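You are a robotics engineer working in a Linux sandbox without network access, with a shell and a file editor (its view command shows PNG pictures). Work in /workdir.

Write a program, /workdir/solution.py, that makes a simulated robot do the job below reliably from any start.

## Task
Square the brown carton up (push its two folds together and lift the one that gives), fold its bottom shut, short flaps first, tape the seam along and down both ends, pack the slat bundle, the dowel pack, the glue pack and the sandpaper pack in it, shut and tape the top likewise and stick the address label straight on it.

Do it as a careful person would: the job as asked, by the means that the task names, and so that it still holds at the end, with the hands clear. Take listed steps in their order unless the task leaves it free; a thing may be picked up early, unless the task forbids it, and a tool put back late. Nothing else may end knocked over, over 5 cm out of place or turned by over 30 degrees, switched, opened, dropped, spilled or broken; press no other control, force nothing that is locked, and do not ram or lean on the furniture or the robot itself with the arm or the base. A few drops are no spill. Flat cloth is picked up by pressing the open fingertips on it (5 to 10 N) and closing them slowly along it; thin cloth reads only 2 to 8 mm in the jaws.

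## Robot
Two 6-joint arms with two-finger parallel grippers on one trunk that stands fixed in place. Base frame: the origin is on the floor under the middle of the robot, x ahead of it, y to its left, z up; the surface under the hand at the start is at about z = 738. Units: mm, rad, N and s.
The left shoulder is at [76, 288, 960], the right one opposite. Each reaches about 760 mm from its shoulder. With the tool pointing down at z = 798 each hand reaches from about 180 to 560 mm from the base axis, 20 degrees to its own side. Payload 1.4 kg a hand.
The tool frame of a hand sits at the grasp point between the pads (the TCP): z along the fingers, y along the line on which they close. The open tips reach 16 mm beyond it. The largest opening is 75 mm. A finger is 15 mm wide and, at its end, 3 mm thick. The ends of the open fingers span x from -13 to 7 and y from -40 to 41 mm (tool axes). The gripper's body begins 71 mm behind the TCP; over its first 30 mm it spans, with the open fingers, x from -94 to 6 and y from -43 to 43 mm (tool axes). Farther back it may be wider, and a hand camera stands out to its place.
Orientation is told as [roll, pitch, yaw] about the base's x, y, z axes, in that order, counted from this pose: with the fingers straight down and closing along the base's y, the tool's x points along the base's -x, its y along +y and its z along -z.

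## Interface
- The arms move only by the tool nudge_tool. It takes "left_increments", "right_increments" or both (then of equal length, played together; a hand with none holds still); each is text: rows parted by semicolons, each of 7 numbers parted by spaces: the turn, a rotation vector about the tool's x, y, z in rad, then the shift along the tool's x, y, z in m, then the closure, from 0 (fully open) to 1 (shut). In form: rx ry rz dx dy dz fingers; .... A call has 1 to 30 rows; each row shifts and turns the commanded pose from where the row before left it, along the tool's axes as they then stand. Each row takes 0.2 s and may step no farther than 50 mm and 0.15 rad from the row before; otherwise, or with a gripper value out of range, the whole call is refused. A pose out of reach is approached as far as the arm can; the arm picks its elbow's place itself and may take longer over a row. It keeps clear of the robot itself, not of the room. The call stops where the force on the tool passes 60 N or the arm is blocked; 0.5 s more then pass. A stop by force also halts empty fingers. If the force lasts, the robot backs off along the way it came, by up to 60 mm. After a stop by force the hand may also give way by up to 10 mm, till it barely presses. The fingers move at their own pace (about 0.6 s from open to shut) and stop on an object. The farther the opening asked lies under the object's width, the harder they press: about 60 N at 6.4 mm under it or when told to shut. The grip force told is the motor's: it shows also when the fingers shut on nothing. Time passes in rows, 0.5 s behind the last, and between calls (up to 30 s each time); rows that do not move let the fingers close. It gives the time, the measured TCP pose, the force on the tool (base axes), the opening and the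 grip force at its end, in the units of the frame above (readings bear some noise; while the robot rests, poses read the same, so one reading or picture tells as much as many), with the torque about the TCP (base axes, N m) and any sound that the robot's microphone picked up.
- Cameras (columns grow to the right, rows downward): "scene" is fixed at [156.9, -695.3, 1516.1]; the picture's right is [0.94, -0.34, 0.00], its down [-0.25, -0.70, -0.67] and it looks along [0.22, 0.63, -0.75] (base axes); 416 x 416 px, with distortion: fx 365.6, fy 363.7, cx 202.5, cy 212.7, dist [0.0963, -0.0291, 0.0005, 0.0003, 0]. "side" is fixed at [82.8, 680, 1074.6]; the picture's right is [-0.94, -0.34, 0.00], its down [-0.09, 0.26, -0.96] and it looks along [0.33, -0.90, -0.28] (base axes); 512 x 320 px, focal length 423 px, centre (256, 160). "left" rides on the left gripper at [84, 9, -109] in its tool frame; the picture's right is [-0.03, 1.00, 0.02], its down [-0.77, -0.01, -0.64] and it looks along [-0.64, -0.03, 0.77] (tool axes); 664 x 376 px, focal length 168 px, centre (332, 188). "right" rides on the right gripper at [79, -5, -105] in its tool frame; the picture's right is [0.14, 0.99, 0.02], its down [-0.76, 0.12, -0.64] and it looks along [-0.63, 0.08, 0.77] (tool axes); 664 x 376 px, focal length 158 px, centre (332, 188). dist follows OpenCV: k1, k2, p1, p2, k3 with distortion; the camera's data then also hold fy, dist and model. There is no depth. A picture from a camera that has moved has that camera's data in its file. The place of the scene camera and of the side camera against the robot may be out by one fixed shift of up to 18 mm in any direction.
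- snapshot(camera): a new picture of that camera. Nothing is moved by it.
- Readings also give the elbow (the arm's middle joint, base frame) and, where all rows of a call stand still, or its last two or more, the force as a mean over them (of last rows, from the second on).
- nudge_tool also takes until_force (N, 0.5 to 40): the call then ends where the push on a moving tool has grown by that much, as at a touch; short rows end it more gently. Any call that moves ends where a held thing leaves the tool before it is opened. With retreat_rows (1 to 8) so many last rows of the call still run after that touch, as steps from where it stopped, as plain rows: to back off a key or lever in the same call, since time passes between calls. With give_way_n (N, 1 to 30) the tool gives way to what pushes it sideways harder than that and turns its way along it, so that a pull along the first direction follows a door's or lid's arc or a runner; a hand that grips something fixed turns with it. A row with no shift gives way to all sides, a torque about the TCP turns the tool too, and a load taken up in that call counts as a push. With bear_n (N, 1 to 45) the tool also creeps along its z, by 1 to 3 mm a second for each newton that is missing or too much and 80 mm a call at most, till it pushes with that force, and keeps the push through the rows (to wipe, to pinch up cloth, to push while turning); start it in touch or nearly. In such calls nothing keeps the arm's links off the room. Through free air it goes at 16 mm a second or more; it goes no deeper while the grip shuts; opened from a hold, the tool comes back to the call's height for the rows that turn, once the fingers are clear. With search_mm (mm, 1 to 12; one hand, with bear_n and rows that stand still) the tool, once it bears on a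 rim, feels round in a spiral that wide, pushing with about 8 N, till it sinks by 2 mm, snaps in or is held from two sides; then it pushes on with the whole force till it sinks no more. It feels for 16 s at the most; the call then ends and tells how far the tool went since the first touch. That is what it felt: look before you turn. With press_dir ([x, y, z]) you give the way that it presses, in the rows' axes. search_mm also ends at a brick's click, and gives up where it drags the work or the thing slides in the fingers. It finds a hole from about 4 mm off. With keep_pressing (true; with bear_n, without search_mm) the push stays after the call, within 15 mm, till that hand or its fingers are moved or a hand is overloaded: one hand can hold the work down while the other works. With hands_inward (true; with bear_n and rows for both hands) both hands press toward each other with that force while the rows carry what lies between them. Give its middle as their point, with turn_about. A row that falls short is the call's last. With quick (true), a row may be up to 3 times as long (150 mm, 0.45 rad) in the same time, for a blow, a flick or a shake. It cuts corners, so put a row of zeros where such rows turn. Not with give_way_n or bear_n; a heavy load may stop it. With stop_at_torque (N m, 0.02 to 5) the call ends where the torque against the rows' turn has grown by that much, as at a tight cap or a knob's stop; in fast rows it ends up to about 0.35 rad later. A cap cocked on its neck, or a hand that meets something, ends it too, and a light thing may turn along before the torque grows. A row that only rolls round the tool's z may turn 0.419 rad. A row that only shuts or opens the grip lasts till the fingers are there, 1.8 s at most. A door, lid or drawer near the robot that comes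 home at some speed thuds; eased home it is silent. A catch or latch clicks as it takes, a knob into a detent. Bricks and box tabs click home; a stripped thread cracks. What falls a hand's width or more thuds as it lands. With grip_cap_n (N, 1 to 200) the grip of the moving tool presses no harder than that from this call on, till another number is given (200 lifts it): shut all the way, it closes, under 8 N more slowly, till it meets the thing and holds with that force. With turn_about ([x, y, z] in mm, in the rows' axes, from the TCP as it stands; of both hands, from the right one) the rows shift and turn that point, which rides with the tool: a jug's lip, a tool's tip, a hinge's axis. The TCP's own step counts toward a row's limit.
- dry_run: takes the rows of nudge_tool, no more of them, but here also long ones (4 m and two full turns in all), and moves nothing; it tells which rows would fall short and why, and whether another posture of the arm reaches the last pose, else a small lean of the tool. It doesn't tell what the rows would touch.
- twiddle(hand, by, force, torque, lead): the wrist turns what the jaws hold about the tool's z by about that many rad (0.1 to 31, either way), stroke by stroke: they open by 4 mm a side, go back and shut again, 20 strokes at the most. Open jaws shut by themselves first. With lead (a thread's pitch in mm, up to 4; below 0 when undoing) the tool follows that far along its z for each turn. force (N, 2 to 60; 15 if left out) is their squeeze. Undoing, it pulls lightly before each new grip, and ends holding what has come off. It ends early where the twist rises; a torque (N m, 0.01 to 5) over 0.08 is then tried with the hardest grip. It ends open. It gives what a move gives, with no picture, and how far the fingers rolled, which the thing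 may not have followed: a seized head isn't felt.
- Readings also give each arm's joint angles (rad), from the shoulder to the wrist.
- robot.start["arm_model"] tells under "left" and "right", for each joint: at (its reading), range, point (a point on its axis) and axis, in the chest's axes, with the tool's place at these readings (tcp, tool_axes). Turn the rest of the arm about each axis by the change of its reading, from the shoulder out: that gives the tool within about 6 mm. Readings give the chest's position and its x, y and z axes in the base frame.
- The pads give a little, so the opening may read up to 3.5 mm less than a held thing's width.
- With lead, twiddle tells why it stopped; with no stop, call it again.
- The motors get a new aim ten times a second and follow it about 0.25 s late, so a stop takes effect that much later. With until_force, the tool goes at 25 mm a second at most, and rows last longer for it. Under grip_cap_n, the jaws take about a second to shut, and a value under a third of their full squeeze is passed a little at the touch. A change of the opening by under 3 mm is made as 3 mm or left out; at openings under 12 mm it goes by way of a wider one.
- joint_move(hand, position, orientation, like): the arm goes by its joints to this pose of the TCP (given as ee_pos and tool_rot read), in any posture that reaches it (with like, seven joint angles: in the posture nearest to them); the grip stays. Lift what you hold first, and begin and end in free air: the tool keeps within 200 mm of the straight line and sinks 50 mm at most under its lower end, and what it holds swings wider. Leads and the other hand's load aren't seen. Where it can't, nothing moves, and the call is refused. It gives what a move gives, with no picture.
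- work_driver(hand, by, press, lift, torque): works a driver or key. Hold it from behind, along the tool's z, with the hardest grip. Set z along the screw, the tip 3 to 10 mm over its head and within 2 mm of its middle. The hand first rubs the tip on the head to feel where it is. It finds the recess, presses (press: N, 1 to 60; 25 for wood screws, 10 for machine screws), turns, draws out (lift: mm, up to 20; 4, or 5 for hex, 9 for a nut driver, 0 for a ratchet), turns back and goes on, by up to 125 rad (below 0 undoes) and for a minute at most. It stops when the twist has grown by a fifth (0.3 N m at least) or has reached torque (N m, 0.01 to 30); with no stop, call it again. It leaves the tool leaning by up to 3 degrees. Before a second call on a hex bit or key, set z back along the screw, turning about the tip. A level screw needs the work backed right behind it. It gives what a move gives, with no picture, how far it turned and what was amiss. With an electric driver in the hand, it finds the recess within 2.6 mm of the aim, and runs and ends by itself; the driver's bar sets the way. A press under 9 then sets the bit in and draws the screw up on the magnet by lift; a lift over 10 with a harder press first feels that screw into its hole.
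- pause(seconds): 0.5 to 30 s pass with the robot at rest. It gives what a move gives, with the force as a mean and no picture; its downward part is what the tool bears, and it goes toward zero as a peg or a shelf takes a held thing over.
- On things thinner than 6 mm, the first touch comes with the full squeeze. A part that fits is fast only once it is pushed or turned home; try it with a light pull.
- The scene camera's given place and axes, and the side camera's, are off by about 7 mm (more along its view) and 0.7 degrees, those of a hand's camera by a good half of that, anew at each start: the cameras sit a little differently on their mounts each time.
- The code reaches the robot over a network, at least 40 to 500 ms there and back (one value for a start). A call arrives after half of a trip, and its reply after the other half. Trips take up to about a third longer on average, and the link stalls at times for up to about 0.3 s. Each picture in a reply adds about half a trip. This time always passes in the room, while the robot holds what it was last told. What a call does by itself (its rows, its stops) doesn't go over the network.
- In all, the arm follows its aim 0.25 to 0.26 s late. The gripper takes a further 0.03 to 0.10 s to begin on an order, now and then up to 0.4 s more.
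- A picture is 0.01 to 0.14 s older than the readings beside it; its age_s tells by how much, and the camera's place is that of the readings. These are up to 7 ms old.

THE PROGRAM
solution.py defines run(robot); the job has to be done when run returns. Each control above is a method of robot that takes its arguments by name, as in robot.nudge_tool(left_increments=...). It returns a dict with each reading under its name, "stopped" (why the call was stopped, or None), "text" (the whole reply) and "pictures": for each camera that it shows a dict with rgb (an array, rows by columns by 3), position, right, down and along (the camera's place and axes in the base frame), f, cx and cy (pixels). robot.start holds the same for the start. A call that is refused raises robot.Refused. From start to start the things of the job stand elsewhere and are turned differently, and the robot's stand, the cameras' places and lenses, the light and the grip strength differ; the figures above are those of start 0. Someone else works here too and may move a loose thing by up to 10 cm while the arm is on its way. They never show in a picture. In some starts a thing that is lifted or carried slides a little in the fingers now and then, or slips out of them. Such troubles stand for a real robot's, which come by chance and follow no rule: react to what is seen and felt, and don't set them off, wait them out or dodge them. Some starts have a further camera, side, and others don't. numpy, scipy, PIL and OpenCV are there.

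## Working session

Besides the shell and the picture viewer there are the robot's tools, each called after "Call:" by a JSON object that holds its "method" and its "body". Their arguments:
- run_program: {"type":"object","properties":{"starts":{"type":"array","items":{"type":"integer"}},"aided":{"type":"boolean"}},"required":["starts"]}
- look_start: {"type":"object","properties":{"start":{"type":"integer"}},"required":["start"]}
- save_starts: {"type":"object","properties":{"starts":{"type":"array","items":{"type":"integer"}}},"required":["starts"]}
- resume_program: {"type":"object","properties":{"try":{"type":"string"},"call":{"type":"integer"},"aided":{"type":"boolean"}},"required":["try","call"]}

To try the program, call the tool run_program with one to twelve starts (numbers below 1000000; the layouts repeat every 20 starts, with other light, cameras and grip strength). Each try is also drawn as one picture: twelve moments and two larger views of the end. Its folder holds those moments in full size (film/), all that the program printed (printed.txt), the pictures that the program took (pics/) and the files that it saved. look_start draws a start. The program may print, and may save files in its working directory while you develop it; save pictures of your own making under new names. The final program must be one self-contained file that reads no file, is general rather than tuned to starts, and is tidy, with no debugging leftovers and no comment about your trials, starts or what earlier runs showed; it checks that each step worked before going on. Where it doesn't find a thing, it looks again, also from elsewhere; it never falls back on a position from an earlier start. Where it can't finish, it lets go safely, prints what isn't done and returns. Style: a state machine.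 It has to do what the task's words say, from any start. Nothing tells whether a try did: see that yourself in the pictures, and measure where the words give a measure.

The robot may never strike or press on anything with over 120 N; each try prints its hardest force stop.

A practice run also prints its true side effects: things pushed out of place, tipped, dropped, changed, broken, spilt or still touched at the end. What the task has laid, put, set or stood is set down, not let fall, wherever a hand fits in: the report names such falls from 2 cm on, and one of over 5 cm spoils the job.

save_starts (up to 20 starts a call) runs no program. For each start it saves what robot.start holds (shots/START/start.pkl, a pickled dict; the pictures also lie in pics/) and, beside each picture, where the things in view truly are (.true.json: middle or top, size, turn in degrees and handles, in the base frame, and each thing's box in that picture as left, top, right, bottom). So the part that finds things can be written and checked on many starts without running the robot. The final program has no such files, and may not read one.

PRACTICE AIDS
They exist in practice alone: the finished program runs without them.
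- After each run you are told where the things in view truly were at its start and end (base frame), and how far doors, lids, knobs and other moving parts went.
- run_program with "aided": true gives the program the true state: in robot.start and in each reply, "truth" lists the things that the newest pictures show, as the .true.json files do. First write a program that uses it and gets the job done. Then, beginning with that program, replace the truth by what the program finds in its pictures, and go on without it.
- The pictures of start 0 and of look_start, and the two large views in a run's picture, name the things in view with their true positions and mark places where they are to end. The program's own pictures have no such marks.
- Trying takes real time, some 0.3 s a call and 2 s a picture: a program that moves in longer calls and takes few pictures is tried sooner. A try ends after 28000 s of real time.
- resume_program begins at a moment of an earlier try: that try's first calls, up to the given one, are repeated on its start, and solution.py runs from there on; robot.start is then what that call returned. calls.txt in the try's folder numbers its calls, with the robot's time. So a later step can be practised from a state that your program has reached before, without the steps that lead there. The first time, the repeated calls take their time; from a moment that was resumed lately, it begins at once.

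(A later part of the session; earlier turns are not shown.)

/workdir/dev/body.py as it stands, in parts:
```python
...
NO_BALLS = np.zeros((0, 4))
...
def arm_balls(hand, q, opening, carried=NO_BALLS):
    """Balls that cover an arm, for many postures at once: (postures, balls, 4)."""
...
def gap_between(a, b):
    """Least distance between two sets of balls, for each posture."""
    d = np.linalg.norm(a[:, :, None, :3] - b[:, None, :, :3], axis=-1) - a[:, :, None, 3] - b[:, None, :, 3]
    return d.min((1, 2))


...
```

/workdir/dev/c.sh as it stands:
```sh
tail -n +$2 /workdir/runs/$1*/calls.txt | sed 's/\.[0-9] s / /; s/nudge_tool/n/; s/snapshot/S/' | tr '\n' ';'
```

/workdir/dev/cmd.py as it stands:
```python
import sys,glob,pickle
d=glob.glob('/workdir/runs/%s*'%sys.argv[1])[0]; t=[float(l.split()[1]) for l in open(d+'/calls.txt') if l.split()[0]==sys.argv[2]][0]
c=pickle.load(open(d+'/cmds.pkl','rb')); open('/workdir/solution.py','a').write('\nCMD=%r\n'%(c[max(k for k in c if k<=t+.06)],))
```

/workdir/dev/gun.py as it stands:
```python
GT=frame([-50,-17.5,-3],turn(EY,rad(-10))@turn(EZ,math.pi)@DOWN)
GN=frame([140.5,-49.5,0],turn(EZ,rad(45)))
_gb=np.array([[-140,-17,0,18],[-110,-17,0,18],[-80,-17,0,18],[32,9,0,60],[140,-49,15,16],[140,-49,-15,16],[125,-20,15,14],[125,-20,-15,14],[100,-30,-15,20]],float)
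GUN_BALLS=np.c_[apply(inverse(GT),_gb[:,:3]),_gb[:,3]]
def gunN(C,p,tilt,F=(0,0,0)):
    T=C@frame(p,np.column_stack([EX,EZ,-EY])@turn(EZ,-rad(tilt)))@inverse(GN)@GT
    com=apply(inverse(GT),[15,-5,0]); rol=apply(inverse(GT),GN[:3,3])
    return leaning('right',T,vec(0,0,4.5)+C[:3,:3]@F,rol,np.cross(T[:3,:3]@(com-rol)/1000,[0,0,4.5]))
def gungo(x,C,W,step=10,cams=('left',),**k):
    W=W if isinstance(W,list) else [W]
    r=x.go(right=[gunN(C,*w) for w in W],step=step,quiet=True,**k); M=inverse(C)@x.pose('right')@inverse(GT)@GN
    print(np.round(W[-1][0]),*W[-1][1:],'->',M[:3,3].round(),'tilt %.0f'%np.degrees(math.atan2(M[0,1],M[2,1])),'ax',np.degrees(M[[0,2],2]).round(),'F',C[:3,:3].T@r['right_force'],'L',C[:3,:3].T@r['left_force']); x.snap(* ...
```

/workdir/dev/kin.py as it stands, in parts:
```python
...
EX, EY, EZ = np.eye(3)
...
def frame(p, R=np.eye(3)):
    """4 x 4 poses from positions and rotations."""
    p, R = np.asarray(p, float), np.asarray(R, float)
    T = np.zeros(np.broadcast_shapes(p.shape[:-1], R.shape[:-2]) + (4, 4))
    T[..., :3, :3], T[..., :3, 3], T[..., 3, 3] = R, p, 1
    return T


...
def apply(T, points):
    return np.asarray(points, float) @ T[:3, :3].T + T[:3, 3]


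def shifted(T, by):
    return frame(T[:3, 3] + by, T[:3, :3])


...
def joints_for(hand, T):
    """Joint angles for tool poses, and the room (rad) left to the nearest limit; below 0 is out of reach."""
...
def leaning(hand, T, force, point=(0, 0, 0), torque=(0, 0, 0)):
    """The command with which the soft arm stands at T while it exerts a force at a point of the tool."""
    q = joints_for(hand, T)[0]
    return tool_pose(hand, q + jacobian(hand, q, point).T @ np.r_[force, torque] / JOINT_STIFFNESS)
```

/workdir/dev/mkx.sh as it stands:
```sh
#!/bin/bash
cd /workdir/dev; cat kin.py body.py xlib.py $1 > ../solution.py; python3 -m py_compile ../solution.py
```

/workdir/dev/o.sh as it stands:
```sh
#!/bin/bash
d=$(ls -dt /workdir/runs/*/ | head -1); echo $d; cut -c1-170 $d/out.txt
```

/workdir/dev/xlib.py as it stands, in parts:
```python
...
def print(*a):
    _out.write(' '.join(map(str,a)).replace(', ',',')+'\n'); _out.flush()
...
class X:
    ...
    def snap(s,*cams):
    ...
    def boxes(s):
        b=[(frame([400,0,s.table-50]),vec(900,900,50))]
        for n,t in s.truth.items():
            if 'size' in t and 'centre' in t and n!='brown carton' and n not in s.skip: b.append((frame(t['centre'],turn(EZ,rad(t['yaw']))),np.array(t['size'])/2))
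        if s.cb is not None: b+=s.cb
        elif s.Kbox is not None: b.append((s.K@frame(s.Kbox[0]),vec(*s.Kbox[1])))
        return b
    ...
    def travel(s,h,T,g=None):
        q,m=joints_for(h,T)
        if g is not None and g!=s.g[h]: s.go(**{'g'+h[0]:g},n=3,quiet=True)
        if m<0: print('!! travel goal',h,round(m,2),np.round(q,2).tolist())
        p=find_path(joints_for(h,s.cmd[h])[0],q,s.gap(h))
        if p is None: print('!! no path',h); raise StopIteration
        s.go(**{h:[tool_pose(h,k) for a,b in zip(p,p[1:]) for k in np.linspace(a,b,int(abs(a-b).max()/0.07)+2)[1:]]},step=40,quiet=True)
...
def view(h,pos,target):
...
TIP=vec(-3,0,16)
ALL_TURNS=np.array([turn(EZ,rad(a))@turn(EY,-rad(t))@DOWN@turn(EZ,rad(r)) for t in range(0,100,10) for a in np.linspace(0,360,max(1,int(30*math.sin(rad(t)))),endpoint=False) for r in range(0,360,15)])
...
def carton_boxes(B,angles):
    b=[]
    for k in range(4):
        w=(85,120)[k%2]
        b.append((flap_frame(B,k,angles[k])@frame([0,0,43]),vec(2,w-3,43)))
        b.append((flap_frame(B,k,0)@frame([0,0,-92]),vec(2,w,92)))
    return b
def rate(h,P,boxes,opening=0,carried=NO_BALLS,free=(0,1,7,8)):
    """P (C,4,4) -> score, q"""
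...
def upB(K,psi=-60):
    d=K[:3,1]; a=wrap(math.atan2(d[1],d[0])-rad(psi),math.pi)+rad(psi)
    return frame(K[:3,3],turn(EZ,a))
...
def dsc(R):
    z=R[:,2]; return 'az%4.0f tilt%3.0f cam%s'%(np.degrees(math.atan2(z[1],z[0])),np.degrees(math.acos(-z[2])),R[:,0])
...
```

View /workdir/pics/z.png

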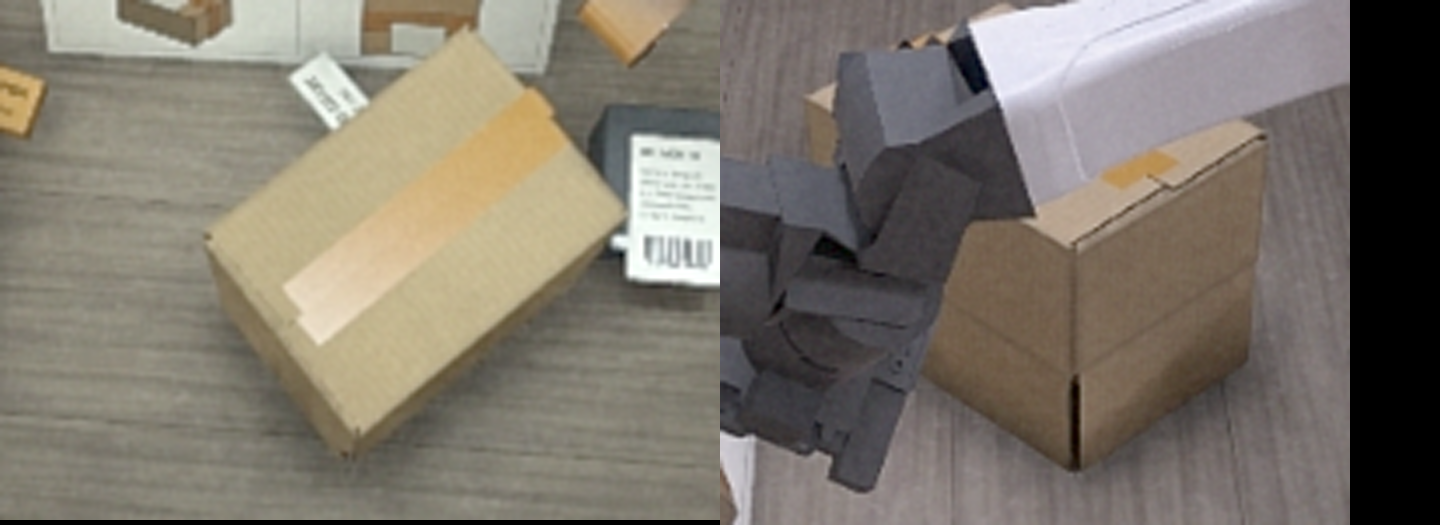

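```bash
cd /workdir/dev; cat > x1.py <<'E'
def main(x):
    x.snap('scene','side'); B=upB(x.K); C=B@frame([0,0,52.5]); x.cb=carton_boxes(B,[90,90,90,90])
    x.skip=('red tape gun',); x.carried={'left':NO_BALLS,'right':GUN_BALLS}
    go=lambda *a,**k: gungo(x,C,*a,**{'cams':(),**k})
    W=[([137,0,25],45),([60,0,40],40),([-100,0,13],20),([-137,0,0],-14),([-137,0,-60],-14),([-160,0,-50],0)]
    RB=arm_balls('right',joints_for('right',np.array([gunN(C,*w) for w in W]))[0],22,GUN_BALLS)
    P=frame(apply(C,[0,66,0])-ALL_TURNS@TIP,ALL_TURNS); S,q=rate('left',P,x.boxes()); I=np.flatnonzero(S>10); LB=arm_balls('left',q[I],0)
    g=np.min([gap_between(LB,b[None]) for b in RB],0); i=(np.minimum(g,30)-10*ALL_TURNS[I,2,2]).argmax(); L=P[I[i]]; print('turn',g[i],dsc(L[:3,:3]))
    x.travel('left',shifted(L,[0,0,40]),1); x.go(left=L,quiet=True); x.go(left=leaning('left',L,-15*EZ,TIP))
    go(([165,0,-70],45)); go(([140,0,-70],45))
    for F in (2,3,4,5,6): go(([137,0,-70],45,(-F,0,0)))
    for z in range(-60,1,10): go(([137,0,z],45,(-5,0,0)))
    go(([160,0,0],45)); go([([160,0,60],45),([-100,0,60],20)],step=25); go(([-100,0,20],20))
    for s in (-100,-110,-120): go(([s,0,20],10,(0,0,-5)))
    go([([-120,0,30],0),([-165,0,30],-14),([-165,0,-5],-14),([-148,0,-5],-14)])
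    for F in (2,3,4,5): go(([-145,0,-5],-14,(F,0,0)))
    for z in range(-15,-66,-10): go(([-145,0,z],-14,(5,0,0)))
    go(([-175,0,-60],-14)); go([([-170,0,50],20),([0,0,60],45),([200,0,40],45)],step=30)
    x.go(left=shifted(L,[0,0,40]),quiet=True); x.travel('left',view('left',apply(C,[-260,0,30]),apply(C,[-120,0,-40])),0); x.snap('left','side','right')
'''
'''
E
./mkx.sh "gun.py x1.py"; python3 cmd.py 039 301; python3 fake.py 039; grep turn /tmp/fake/out.txt
```

```text
49:  !! self [ 19.4 173.5  -3.9]
72:  !! self [ 18.8 173.5 -10.4]
75:  !! self [ 18.8 173.5 -10.4]
fake done
turn 9.969929029657877 az-101 tilt 60 cam[ 0.2 -0.5  0.8]
```

Call:
{"method": "resume_program", "body": {"try": "039_start5", "call": 301, "aided": true}}

```text
start 5: the program ran to its end; ended at 558 s after 46 calls; force stops 0; side effects: tape gun is still touched; picture: runs/040_start5/film.png
truly, at the start (base frame, mm): brown carton middle [253.0, 16.0, 743.0], turned -90.0 degrees; slat bundle middle [331.0, 262.0, 752.0], turned -170.0 degrees; brown carton inside top [208.0, 16.0, 829.0], turned -90.0 degrees; dowel pack middle [310.0, 343.0, 756.0], turned -34.0 degrees; glue pack middle [477.0, 31.0, 757.0], turned 16.0 degrees; sandpaper pack middle [522.0, 357.0, 752.0], turned -97.0 degrees; address label middle [512.0, -216.0, 816.0], turned -84.0 degrees; brown carton back wall middle [253.0, -154.0, 752.0], turned to 178.0 degrees (shut 90.0, open 0.0); brown carton back top flap middle [347.0, -154.0, 752.0], turned to 0.0 degrees (shut 90.0, open 0.0); brown carton left wall middle [252.0, 51.0, 749.0], turned to 2.0 degrees (shut 90.0, open 0.0); brown carton front top flap middle [346.0, 16.0, 743.0], turned to 0.0 degrees (shut 90.0, open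 0.0); brown carton back bottom flap middle [160.0, -154.0, 752.0], turned to 0.0 degrees (shut 90.0, open 0.0); brown carton left top flap middle [342.0, 51.0, 749.0], turned to 0.0 degrees (shut 90.0, open 0.0); brown carton front bottom flap middle [159.0, 15.0, 743.0], turned to 0.0 degrees (shut 90.0, open 0.0); brown carton left bottom flap middle [162.0, 51.0, 749.0], turned to 0.0 degrees (shut 90.0, open 0.0); label feeder middle [538.0, -213.0, 778.0], turned -84.0 degrees
truly, at the end (base frame, mm): brown carton middle [371.0, -78.0, 877.0], turned -39.0 degrees; slat bundle middle [339.0, 345.0, 752.0], turned -178.0 degrees; brown carton inside top [425.0, -11.0, 922.0], turned -39.0 degrees; dowel pack middle [304.0, 389.0, 756.0], turned 2.0 degrees; glue pack middle [560.0, 56.0, 757.0], turned 50.0 degrees; sandpaper pack middle [522.0, 357.0, 752.0], turned -97.0 degrees; address label middle [512.0, -216.0, 816.0], turned -84.0 degrees; brown carton left wall middle [334.0, 64.0, 877.0], turned to 87.8 degrees (shut 90.0, open 0.0); red tape gun middle [626.0, -170.0, 1108.0], turned 99.0 degrees; brown carton left bottom flap middle [366.0, 36.0, 920.0], turned to 94.9 degrees (shut 90.0, open 0.0); brown carton front bottom flap middle [398.0, -44.0, 928.0], turned to 90.2 degrees (shut 90.0, open 0.0); brown carton left top flap middle [333.0, 65.0, 787.0], turned to -0.5 degrees (shut 90.0, open 0.0); brown carton back bottom flap middle [458.0, 19.0, 927.0], turned to 90.5 degrees (shut 90.0, open 0.0); brown carton front top flap middle [371.0, -78.0, 783.0], turned to 0.4 degrees (shut 90.0, open 0.0); brown carton back wall middle [485.0, 53.0, 877.0], turned to 92.2 degrees (shut 90.0, open 0.0); brown carton right bottom flap middle [491.0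, -62.0, 914.0], turned to 102.8 degrees (shut 90.0, open 0.0)
truly, parts that move: brown carton back wall turns from 90 (shut) to 0 (open) degrees: 178 at the start, 92.2 to 178 on the way, 92.2 at the end; brown carton back top flap turns from 90 (shut) to 0 (open) degrees: 0 at the start, 0 to 3.9 on the way, 3.5 at the end; brown carton left wall turns from 90 (shut) to 0 (open) degrees: 2 at the start, 2 to 87.8 on the way, 87.8 at the end; brown carton front top flap turns from 90 (shut) to 0 (open) degrees: 0 at the start, 0 to 2.1 on the way, 0.4 at the end; brown carton back bottom flap turns from 90 (shut) to 0 (open) degrees: 0 at the start, 0 to 90.6 on the way, 90.5 at the end; brown carton left top flap turns from 90 (shut) to 0 (open) degrees: 0 at the start, -0.5 to 0 on the way, -0.5 at the end; brown carton front bottom flap turns from 90 (shut) to 0 (open) degrees: 0 at the start, 0 to 90.4 on the way, 90.2 at the end; brown carton left bottom flap turns from 90 (shut) to 0 (open) degrees: 0 at the start, 0 to 95 on the way, 94.9 at the end
```

```bash
cd /workdir; dev/o.sh | sed 's/lbf=95 lw=88 rbf=103//; s/ w 0.0//; s/  */ /g'; tail -1 runs/040*/calls.txt; python3 dev/sheet.py - 3 540 left side
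```

```text
/workdir/runs/040_start5/
 snap 0 scene K[426 -14 877] rpy[ 51 0 -180] bbf=90 fbf=90 
 snap 1 side K[426 -14 877] rpy[ 51 0 -180] bbf=90 fbf=90 
turn 10.045966769475882 az -98 tilt 50 cam[-1. -0. 0.2]
l t494 [469,52,937] err [5,-24,72] [-12,-2,1] F [-2,0,14] 
[165 0 -70] 45 -> [168. 1. -65.] tilt 45 ax [ 0. -1.] F [ 0.2 0.5 -4. ] L [-0.9 -1. 14.9]
[140 0 -70] 45 -> [143. 1. -66.] tilt 45 ax [ 0. -1.] F [ 0.6 1.3 -4.2] L [-0.6 0.1 13.1]
[137 0 -70] 45 (-2,0,0) -> [139. 1. -66.] tilt 45 ax [-0. -1.] F [ 2.2 0.9 -3.1] L [-1.4 -0.1 13.8]
[137 0 -70] 45 (-3,0,0) -> [138. 2. -66.] tilt 45 ax [-0. -1.] F [ 3.7 1.3 -3.5] L [-0.6 -0.8 15.6]
[137 0 -70] 45 (-4,0,0) -> [137. 2. -66.] tilt 45 ax [-0. -1.] F [ 3.7 0.3 -3.4] L [-0.7 0.4 15.1]
[137 0 -70] 45 (-5,0,0) -> [136. 2. -66.] tilt 45 ax [-0. -1.] F [ 4.9 0.4 -4.9] L [-2.4 0.5 14.6]
[137 0 -70] 45 (-6,0,0) -> [135. 2. -66.] tilt 46 ax [-0. -1.] F [ 4.5 -0.7 -4.6] L [-1.4 -0. 15.9]
[137 0 -60] 45 (-5,0,0) -> [136. -1. -61.] tilt 46 ax [-1. 0.] F [ 4.2 -0.2 -5.3] L [-0.7 0.1 14. ]
[137 0 -50] 45 (-5,0,0) -> [136. -1. -50.] tilt 46 ax [-1. -0.] F [ 4.3 -1.1 -4. ] L [-0.3 0. 14.8]
 >> ['heard: rip']
[137 0 -40] 45 (-5,0,0) -> [136. -1. -41.] tilt 46 ax [-1. -0.] F [ 5.2 -0.9 -3.5] L [-1.3 0.1 14.7]
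[137 0 -30] 45 (-5,0,0) -> [136. -1. -32.] tilt 46 ax [-1. -0.] F [ 4.2 -0.3 -5.4] L [-1. 0.3 15. ]
 >> ['heard: rip']
[137 0 -20] 45 (-5,0,0) -> [136. -1. -23.] tilt 46 ax [-1. 0.] F [ 5.3 1. -5.1] L [-1.9 -0.2 14.4]
[137 0 -10] 45 (-5,0,0) -> [136. -1. -12.] tilt 46 ax [-1. -0.] F [ 4.6 -0.7 -4.8] L [-1.7 -0.9 15.1]
 >> ['heard: rip']
[137 0 0] 45 (-5,0,0) -> [136. -1. -2.] tilt 46 ax [-1. 0.] F [ 4.8 -0.5 -3.9] L [-1.5 1.5 14.2]
[160 0 0] 45 -> [160. 1. 6.] tilt 45 ax [-0. -1.] F [-0.8 -0.6 -4.8] L [-0.5 -0.4 13.4]
 >> ['heard: snap']
[-100 0 60] 20 -> [-102. -2. 68.] tilt 21 ax [ 0. -1.] F [ 0.6 -0.6 -3. ] L [-0.7 0.1 14.1]
[-100 0 20] 20 -> [-103. 2. 30.] tilt 21 ax [ 0. -1.] F [-0.9 0.9 -3.2] L [-1.1 -0.4 13.2]
 >> ['heard: rip']
[-100 0 20] 10 (0,0,-5) -> [-104. -1. 27.] tilt 11 ax [ 0. -1.] F [ 0.4 -0.7 1.5] L [-2.5 -0.9 12.7]
[-110 0 20] 10 (0,0,-5) -> [-108. -1. 27.] tilt 11 ax [-1. -1.] F [ 0.8 -1.6 0.8] L [-0.8 -0.3 13.1]
[-120 0 20] 10 (0,0,-5) -> [-116. -1. 26.] tilt 10 ax [-1. -1.] F [ 0.7 -1.1 0.4] L [-0.6 1.5 13.3]
 !! self [ 15.6 137.9 -3.1]
 >> ['heard: rip']
[-148 0 -5] -14 -> [-151. -1. -2.] tilt -14 ax [ 0. -0.] F [-1. 1.5 -4. ] L [-1.1 -0.4 14.1]
[-145 0 -5] -14 (2,0,0) -> [-145. -1. -1.] tilt -14 ax [-0. -0.] F [-3.1 0.8 -4.5] L [-2.1 -1.1 13.5]
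[-145 0 -5] -14 (3,0,0) -> [-145. -1. 0.] tilt -14 ax [-0. -0.] F [-2.5 0.4 -3. ] L [-0.5 -1.2 12.9]
 >> ['heard: rip']
[-145 0 -5] -14 (4,0,0) -> [-144. -1. -0.] tilt -15 ax [-0. -0.] F [-2.6 -0.6 -4.6] L [-1.4 -1. 11.9]
[-145 0 -5] -14 (5,0,0) -> [-143. -1. -0.] tilt -15 ax [-0. -0.] F [-3.6 0.4 -4. ] L [-1. -1.2 12.8]
[-145 0 -15] -14 (5,0,0) -> [-143. -1. -4.] tilt -14 ax [-0. -0.] F [-4.1 -0.8 -3.5] L [-0.5 -0.9 12.8]
[-145 0 -25] -14 (5,0,0) -> [-144. -1. -14.] tilt -14 ax [-0. -1.] F [-3.5 0.1 -3.3] L [-2. -1.1 12.4]
 >> ['heard: rip']
[-145 0 -35] -14 (5,0,0) -> [-144. -1. -24.] tilt -14 ax [-0. -0.] F [-3.9 0.8 -3.1] L [-0.7 -0.6 13.1]
 >> ['heard: rip']
[-145 0 -45] -14 (5,0,0) -> [-144. -1. -32.] tilt -14 ax [-0. -1.] F [-5.8 0.7 -3.5] L [-0.4 -1. 13.3]
[-145 0 -55] -14 (5,0,0) -> [-144. 0. -41.] tilt -14 ax [-0. -1.] F [-3.9 -0.6 -2.9] L [-1.3 -0.6 12.9]
[-145 0 -65] -14 (5,0,0) -> [-144. 1. -49.] tilt -13 ax [-1. -2.] F [-2.8 -0.6 -3. ] L [-0.1 -1. 12.6]
 !! self [ 10.9 137.9 -9.6]
 >> ['the left upper arm leant on something,up to 12 N']
[-175 0 -60] -14 -> [-156. -17. -53.] tilt -12 ax [-6. -2.] F [ 7.2 -7.9 -3.8] L [ 0.8 -1.1 13.2]
 !! self [ 10.8 137.9 -9.6]
 >> ['the left upper arm leant on something,up to 11 N','heard: snap']
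[200 0 40] 45 -> [203. 2. 48.] tilt 45 ax [-0. -1.] F [ 0.6 1.4 -3.3] L [-0.9 0.2 14.3]
 snap 2 left K[428 -13 877] rpy[ 51 0 180] bbf=90 fbf=90 
 snap 3 side K[428 -13 877] rpy[ 51 0 180] bbf=90 fbf=90 
 snap 4 right K[428 -13 877] rpy[ 51 0 180] bbf=90 fbf=90 
347 558.0 s snapshot
/workdir/runs/040_start5 3
```

View /workdir/pics/z.png

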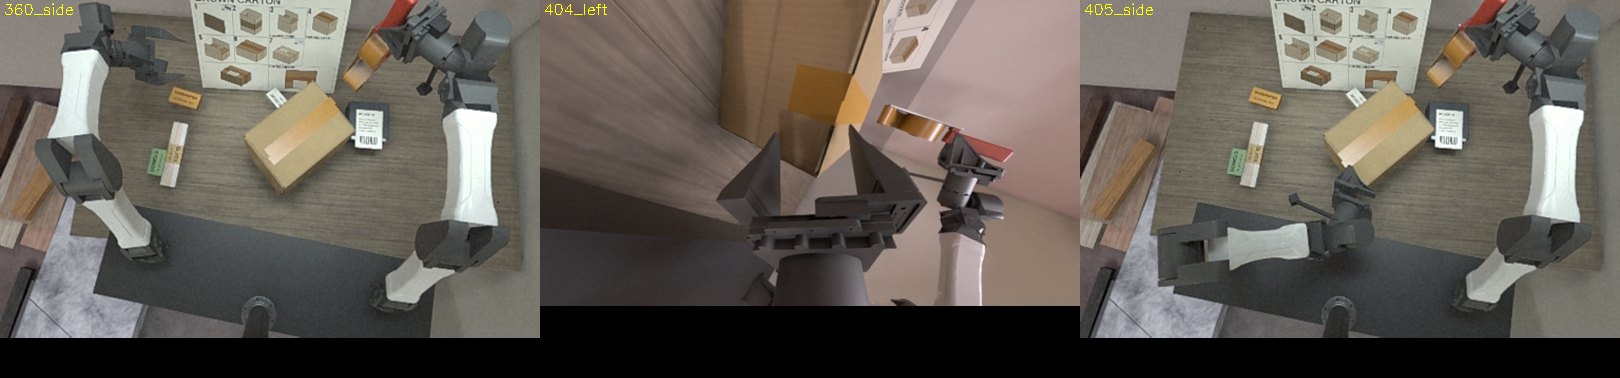

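```bash
cd /workdir; ls; ls dev; cat dev/kin.py
```

```text
__pycache__
dev
pics
runs
shots
solution.py
start0
body.py
c.sh
cmd.py
crop.py
fake.py
fit0.py
gun.py
kin.py
lay.pkl
lay.py
mkx.sh
o.sh
over.py
sheet.py
t1.py
t2.py
t3.py
t4.py
t5.py
t6.py
viz.py
x0.py
x1.py
x_tape.py
xlib.py
import math
import numpy as np
import cv2
from scipy.spatial.transform import Rotation
from scipy.optimize import least_squares

# ---------------------------------------------------------------- geometry
HANDS = ("left", "right")
SIDE = {"left": 1.0, "right": -1.0}
DOWN = np.diag([-1.0, 1.0, -1.0])
EX, EY, EZ = np.eye(3)
rad = math.radians


def vec(*values):
    return np.array(values, float)


def unit(v):
    v = np.asarray(v, float)
    return v / np.linalg.norm(v)


def turn(axis, angle):
    """Rotation matrix about an axis."""
    return cv2.Rodrigues(unit(axis) * float(angle))[0]


def from_rotvec(v):
    return cv2.Rodrigues(np.asarray(v, float))[0]


def to_rotvec(R):
    return Rotation.from_matrix(R).as_rotvec()


def frame(p, R=np.eye(3)):
    """4 x 4 poses from positions and rotations."""
    p, R = np.asarray(p, float), np.asarray(R, float)
    T = np.zeros(np.broadcast_shapes(p.shape[:-1], R.shape[:-2]) + (4, 4))
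    T[..., :3, :3], T[..., :3, 3], T[..., 3, 3] = R, p, 1
    return T


def inverse(T):
    return frame(-T[:3, :3].T @ T[:3, 3], T[:3, :3].T)


def apply(T, points):
    return np.asarray(points, float) @ T[:3, :3].T + T[:3, 3]


def shifted(T, by):
    return frame(T[:3, 3] + by, T[:3, :3])


def blend(A, B, s):
    """The pose a share s of the way from A to B."""
    return frame(A[:3, 3] + s * (B[:3, 3] - A[:3, 3]),
                 A[:3, :3] @ from_rotvec(s * to_rotvec(A[:3, :3].T @ B[:3, :3])))


def aim(fingers, camera):
    """Tool axes with the fingers along one direction and the camera's side toward another."""
    z = unit(fingers)
    x = unit(np.asarray(camera, float) - z * (z @ np.asarray(camera, float)))
    return np.column_stack([x, np.cross(z, x), z])


def wrap(angle, period=2 * math.pi):
    return (angle + period / 2) % period - period / 2


# ---------------------------------------------------------------- arm kinematics
UPPER_ARM, FOREARM, FOREARM_BEND, WRIST_LINK = 264.0, 252.24, 0.2402, 73.9
WRIST_IN_TOOL = vec(-44.0, 0.0, -166.4)
JOINT_LOW = vec(-2.583, -1.536, 0.035, -1.536, 0.035, -2.059)
JOINT_HIGH = vec(3.019, 2.059, 3.054, 1.536, 3.107, 2.059)
MIRROR = np.diag([1.0, -1.0, 1.0, 1.0])


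def arm_points(hand, q):
    """Shoulder, elbow and the two wrist joints."""
    out = vec(math.cos(q[0]), -SIDE[hand] * math.sin(q[0]), 0)
    points = [vec(60, 300 * SIDE[hand], 960) + 20 * out]
    for length, lean in ((UPPER_ARM, q[1]), (FOREARM, q[1] + q[2] - FOREARM_BEND), (WRIST_LINK, q[1] + q[2] + q[3])):
        points.append(points[-1] + length * (math.sin(lean) * out + math.cos(lean) * EZ))
    return np.array(points)


def tool_pose(hand, q):
    R = turn(EZ, q[0]) @ turn(EY, q[1] + q[2] + q[3]) @ turn(EX, q[4] - math.pi / 2) @ turn(EZ, q[5])
    T = frame(arm_points("right", q)[3] - R @ WRIST_IN_TOOL, R)
    return MIRROR @ T @ MIRROR if hand == "left" else T


def joints_for(hand, T):
    """Joint angles for tool poses, and the room (rad) left to the nearest limit; below 0 is out of reach."""
    T = MIRROR @ T @ MIRROR if hand == "left" else np.asarray(T)
    w = T[..., :3, :3] @ WRIST_IN_TOOL + T[..., :3, 3] - (60, -300, 960)
    q1 = np.arctan2(w[..., 1], w[..., 0])
    c, s = np.cos(q1)[..., None], np.sin(q1)[..., None]
    out, across = c * T[..., 0, :3] + s * T[..., 1, :3], c * T[..., 1, :3] - s * T[..., 0, :3]
    lean = np.arctan2(out[..., 2], T[..., 2, 2]) % (2 * math.pi)
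    q5 = np.arccos(np.clip(across[..., 2], -1, 1))
    q6 = np.arctan2(across[..., 0], across[..., 1])
    r = np.hypot(w[..., 0], w[..., 1]) - 20 - WRIST_LINK * np.sin(lean)
    z = w[..., 2] - WRIST_LINK * np.cos(lean)
    cos_bend = (r * r + z * z - UPPER_ARM ** 2 - FOREARM ** 2) / (2 * UPPER_ARM * FOREARM)
    bend = np.arccos(np.clip(cos_bend, -1, 1))
    q2 = np.arctan2(r, z) - np.arctan2(FOREARM * np.sin(bend), UPPER_ARM + FOREARM * np.cos(bend))
    q3 = bend + FOREARM_BEND
    q = np.stack([q1, q2, q3, lean - q2 - q3, q5, q6], -1)
    return q, np.minimum(2.0 * (0.99 - cos_bend), np.minimum(q - JOINT_LOW, JOINT_HIGH - q).min(-1))


JOINT_STIFFNESS = vec(80, 80, 80, 10, 10, 10)       # N m / rad


def jacobian(hand, q, point):
    """How a point of the tool (m) and the tool's turn (rad) follow the joints."""
    T = tool_pose(hand, q)
    J = np.zeros((6, 6))
    for j in range(6):
        Tj = tool_pose(hand, q + 1e-5 * np.eye(6)[j])
        W = (Tj[:3, :3] @ T[:3, :3].T) / 1e-5
        J[:, j] = [*((apply(Tj, point) - apply(T, point)) / 1e-2), W[2, 1], W[0, 2], W[1, 0]]
    return J


def leaning(hand, T, force, point=(0, 0, 0), torque=(0, 0, 0)):
    """The command with which the soft arm stands at T while it exerts a force at a point of the tool."""
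    q = joints_for(hand, T)[0]
    return tool_pose(hand, q + jacobian(hand, q, point).T @ np.r_[force, torque] / JOINT_STIFFNESS)
```

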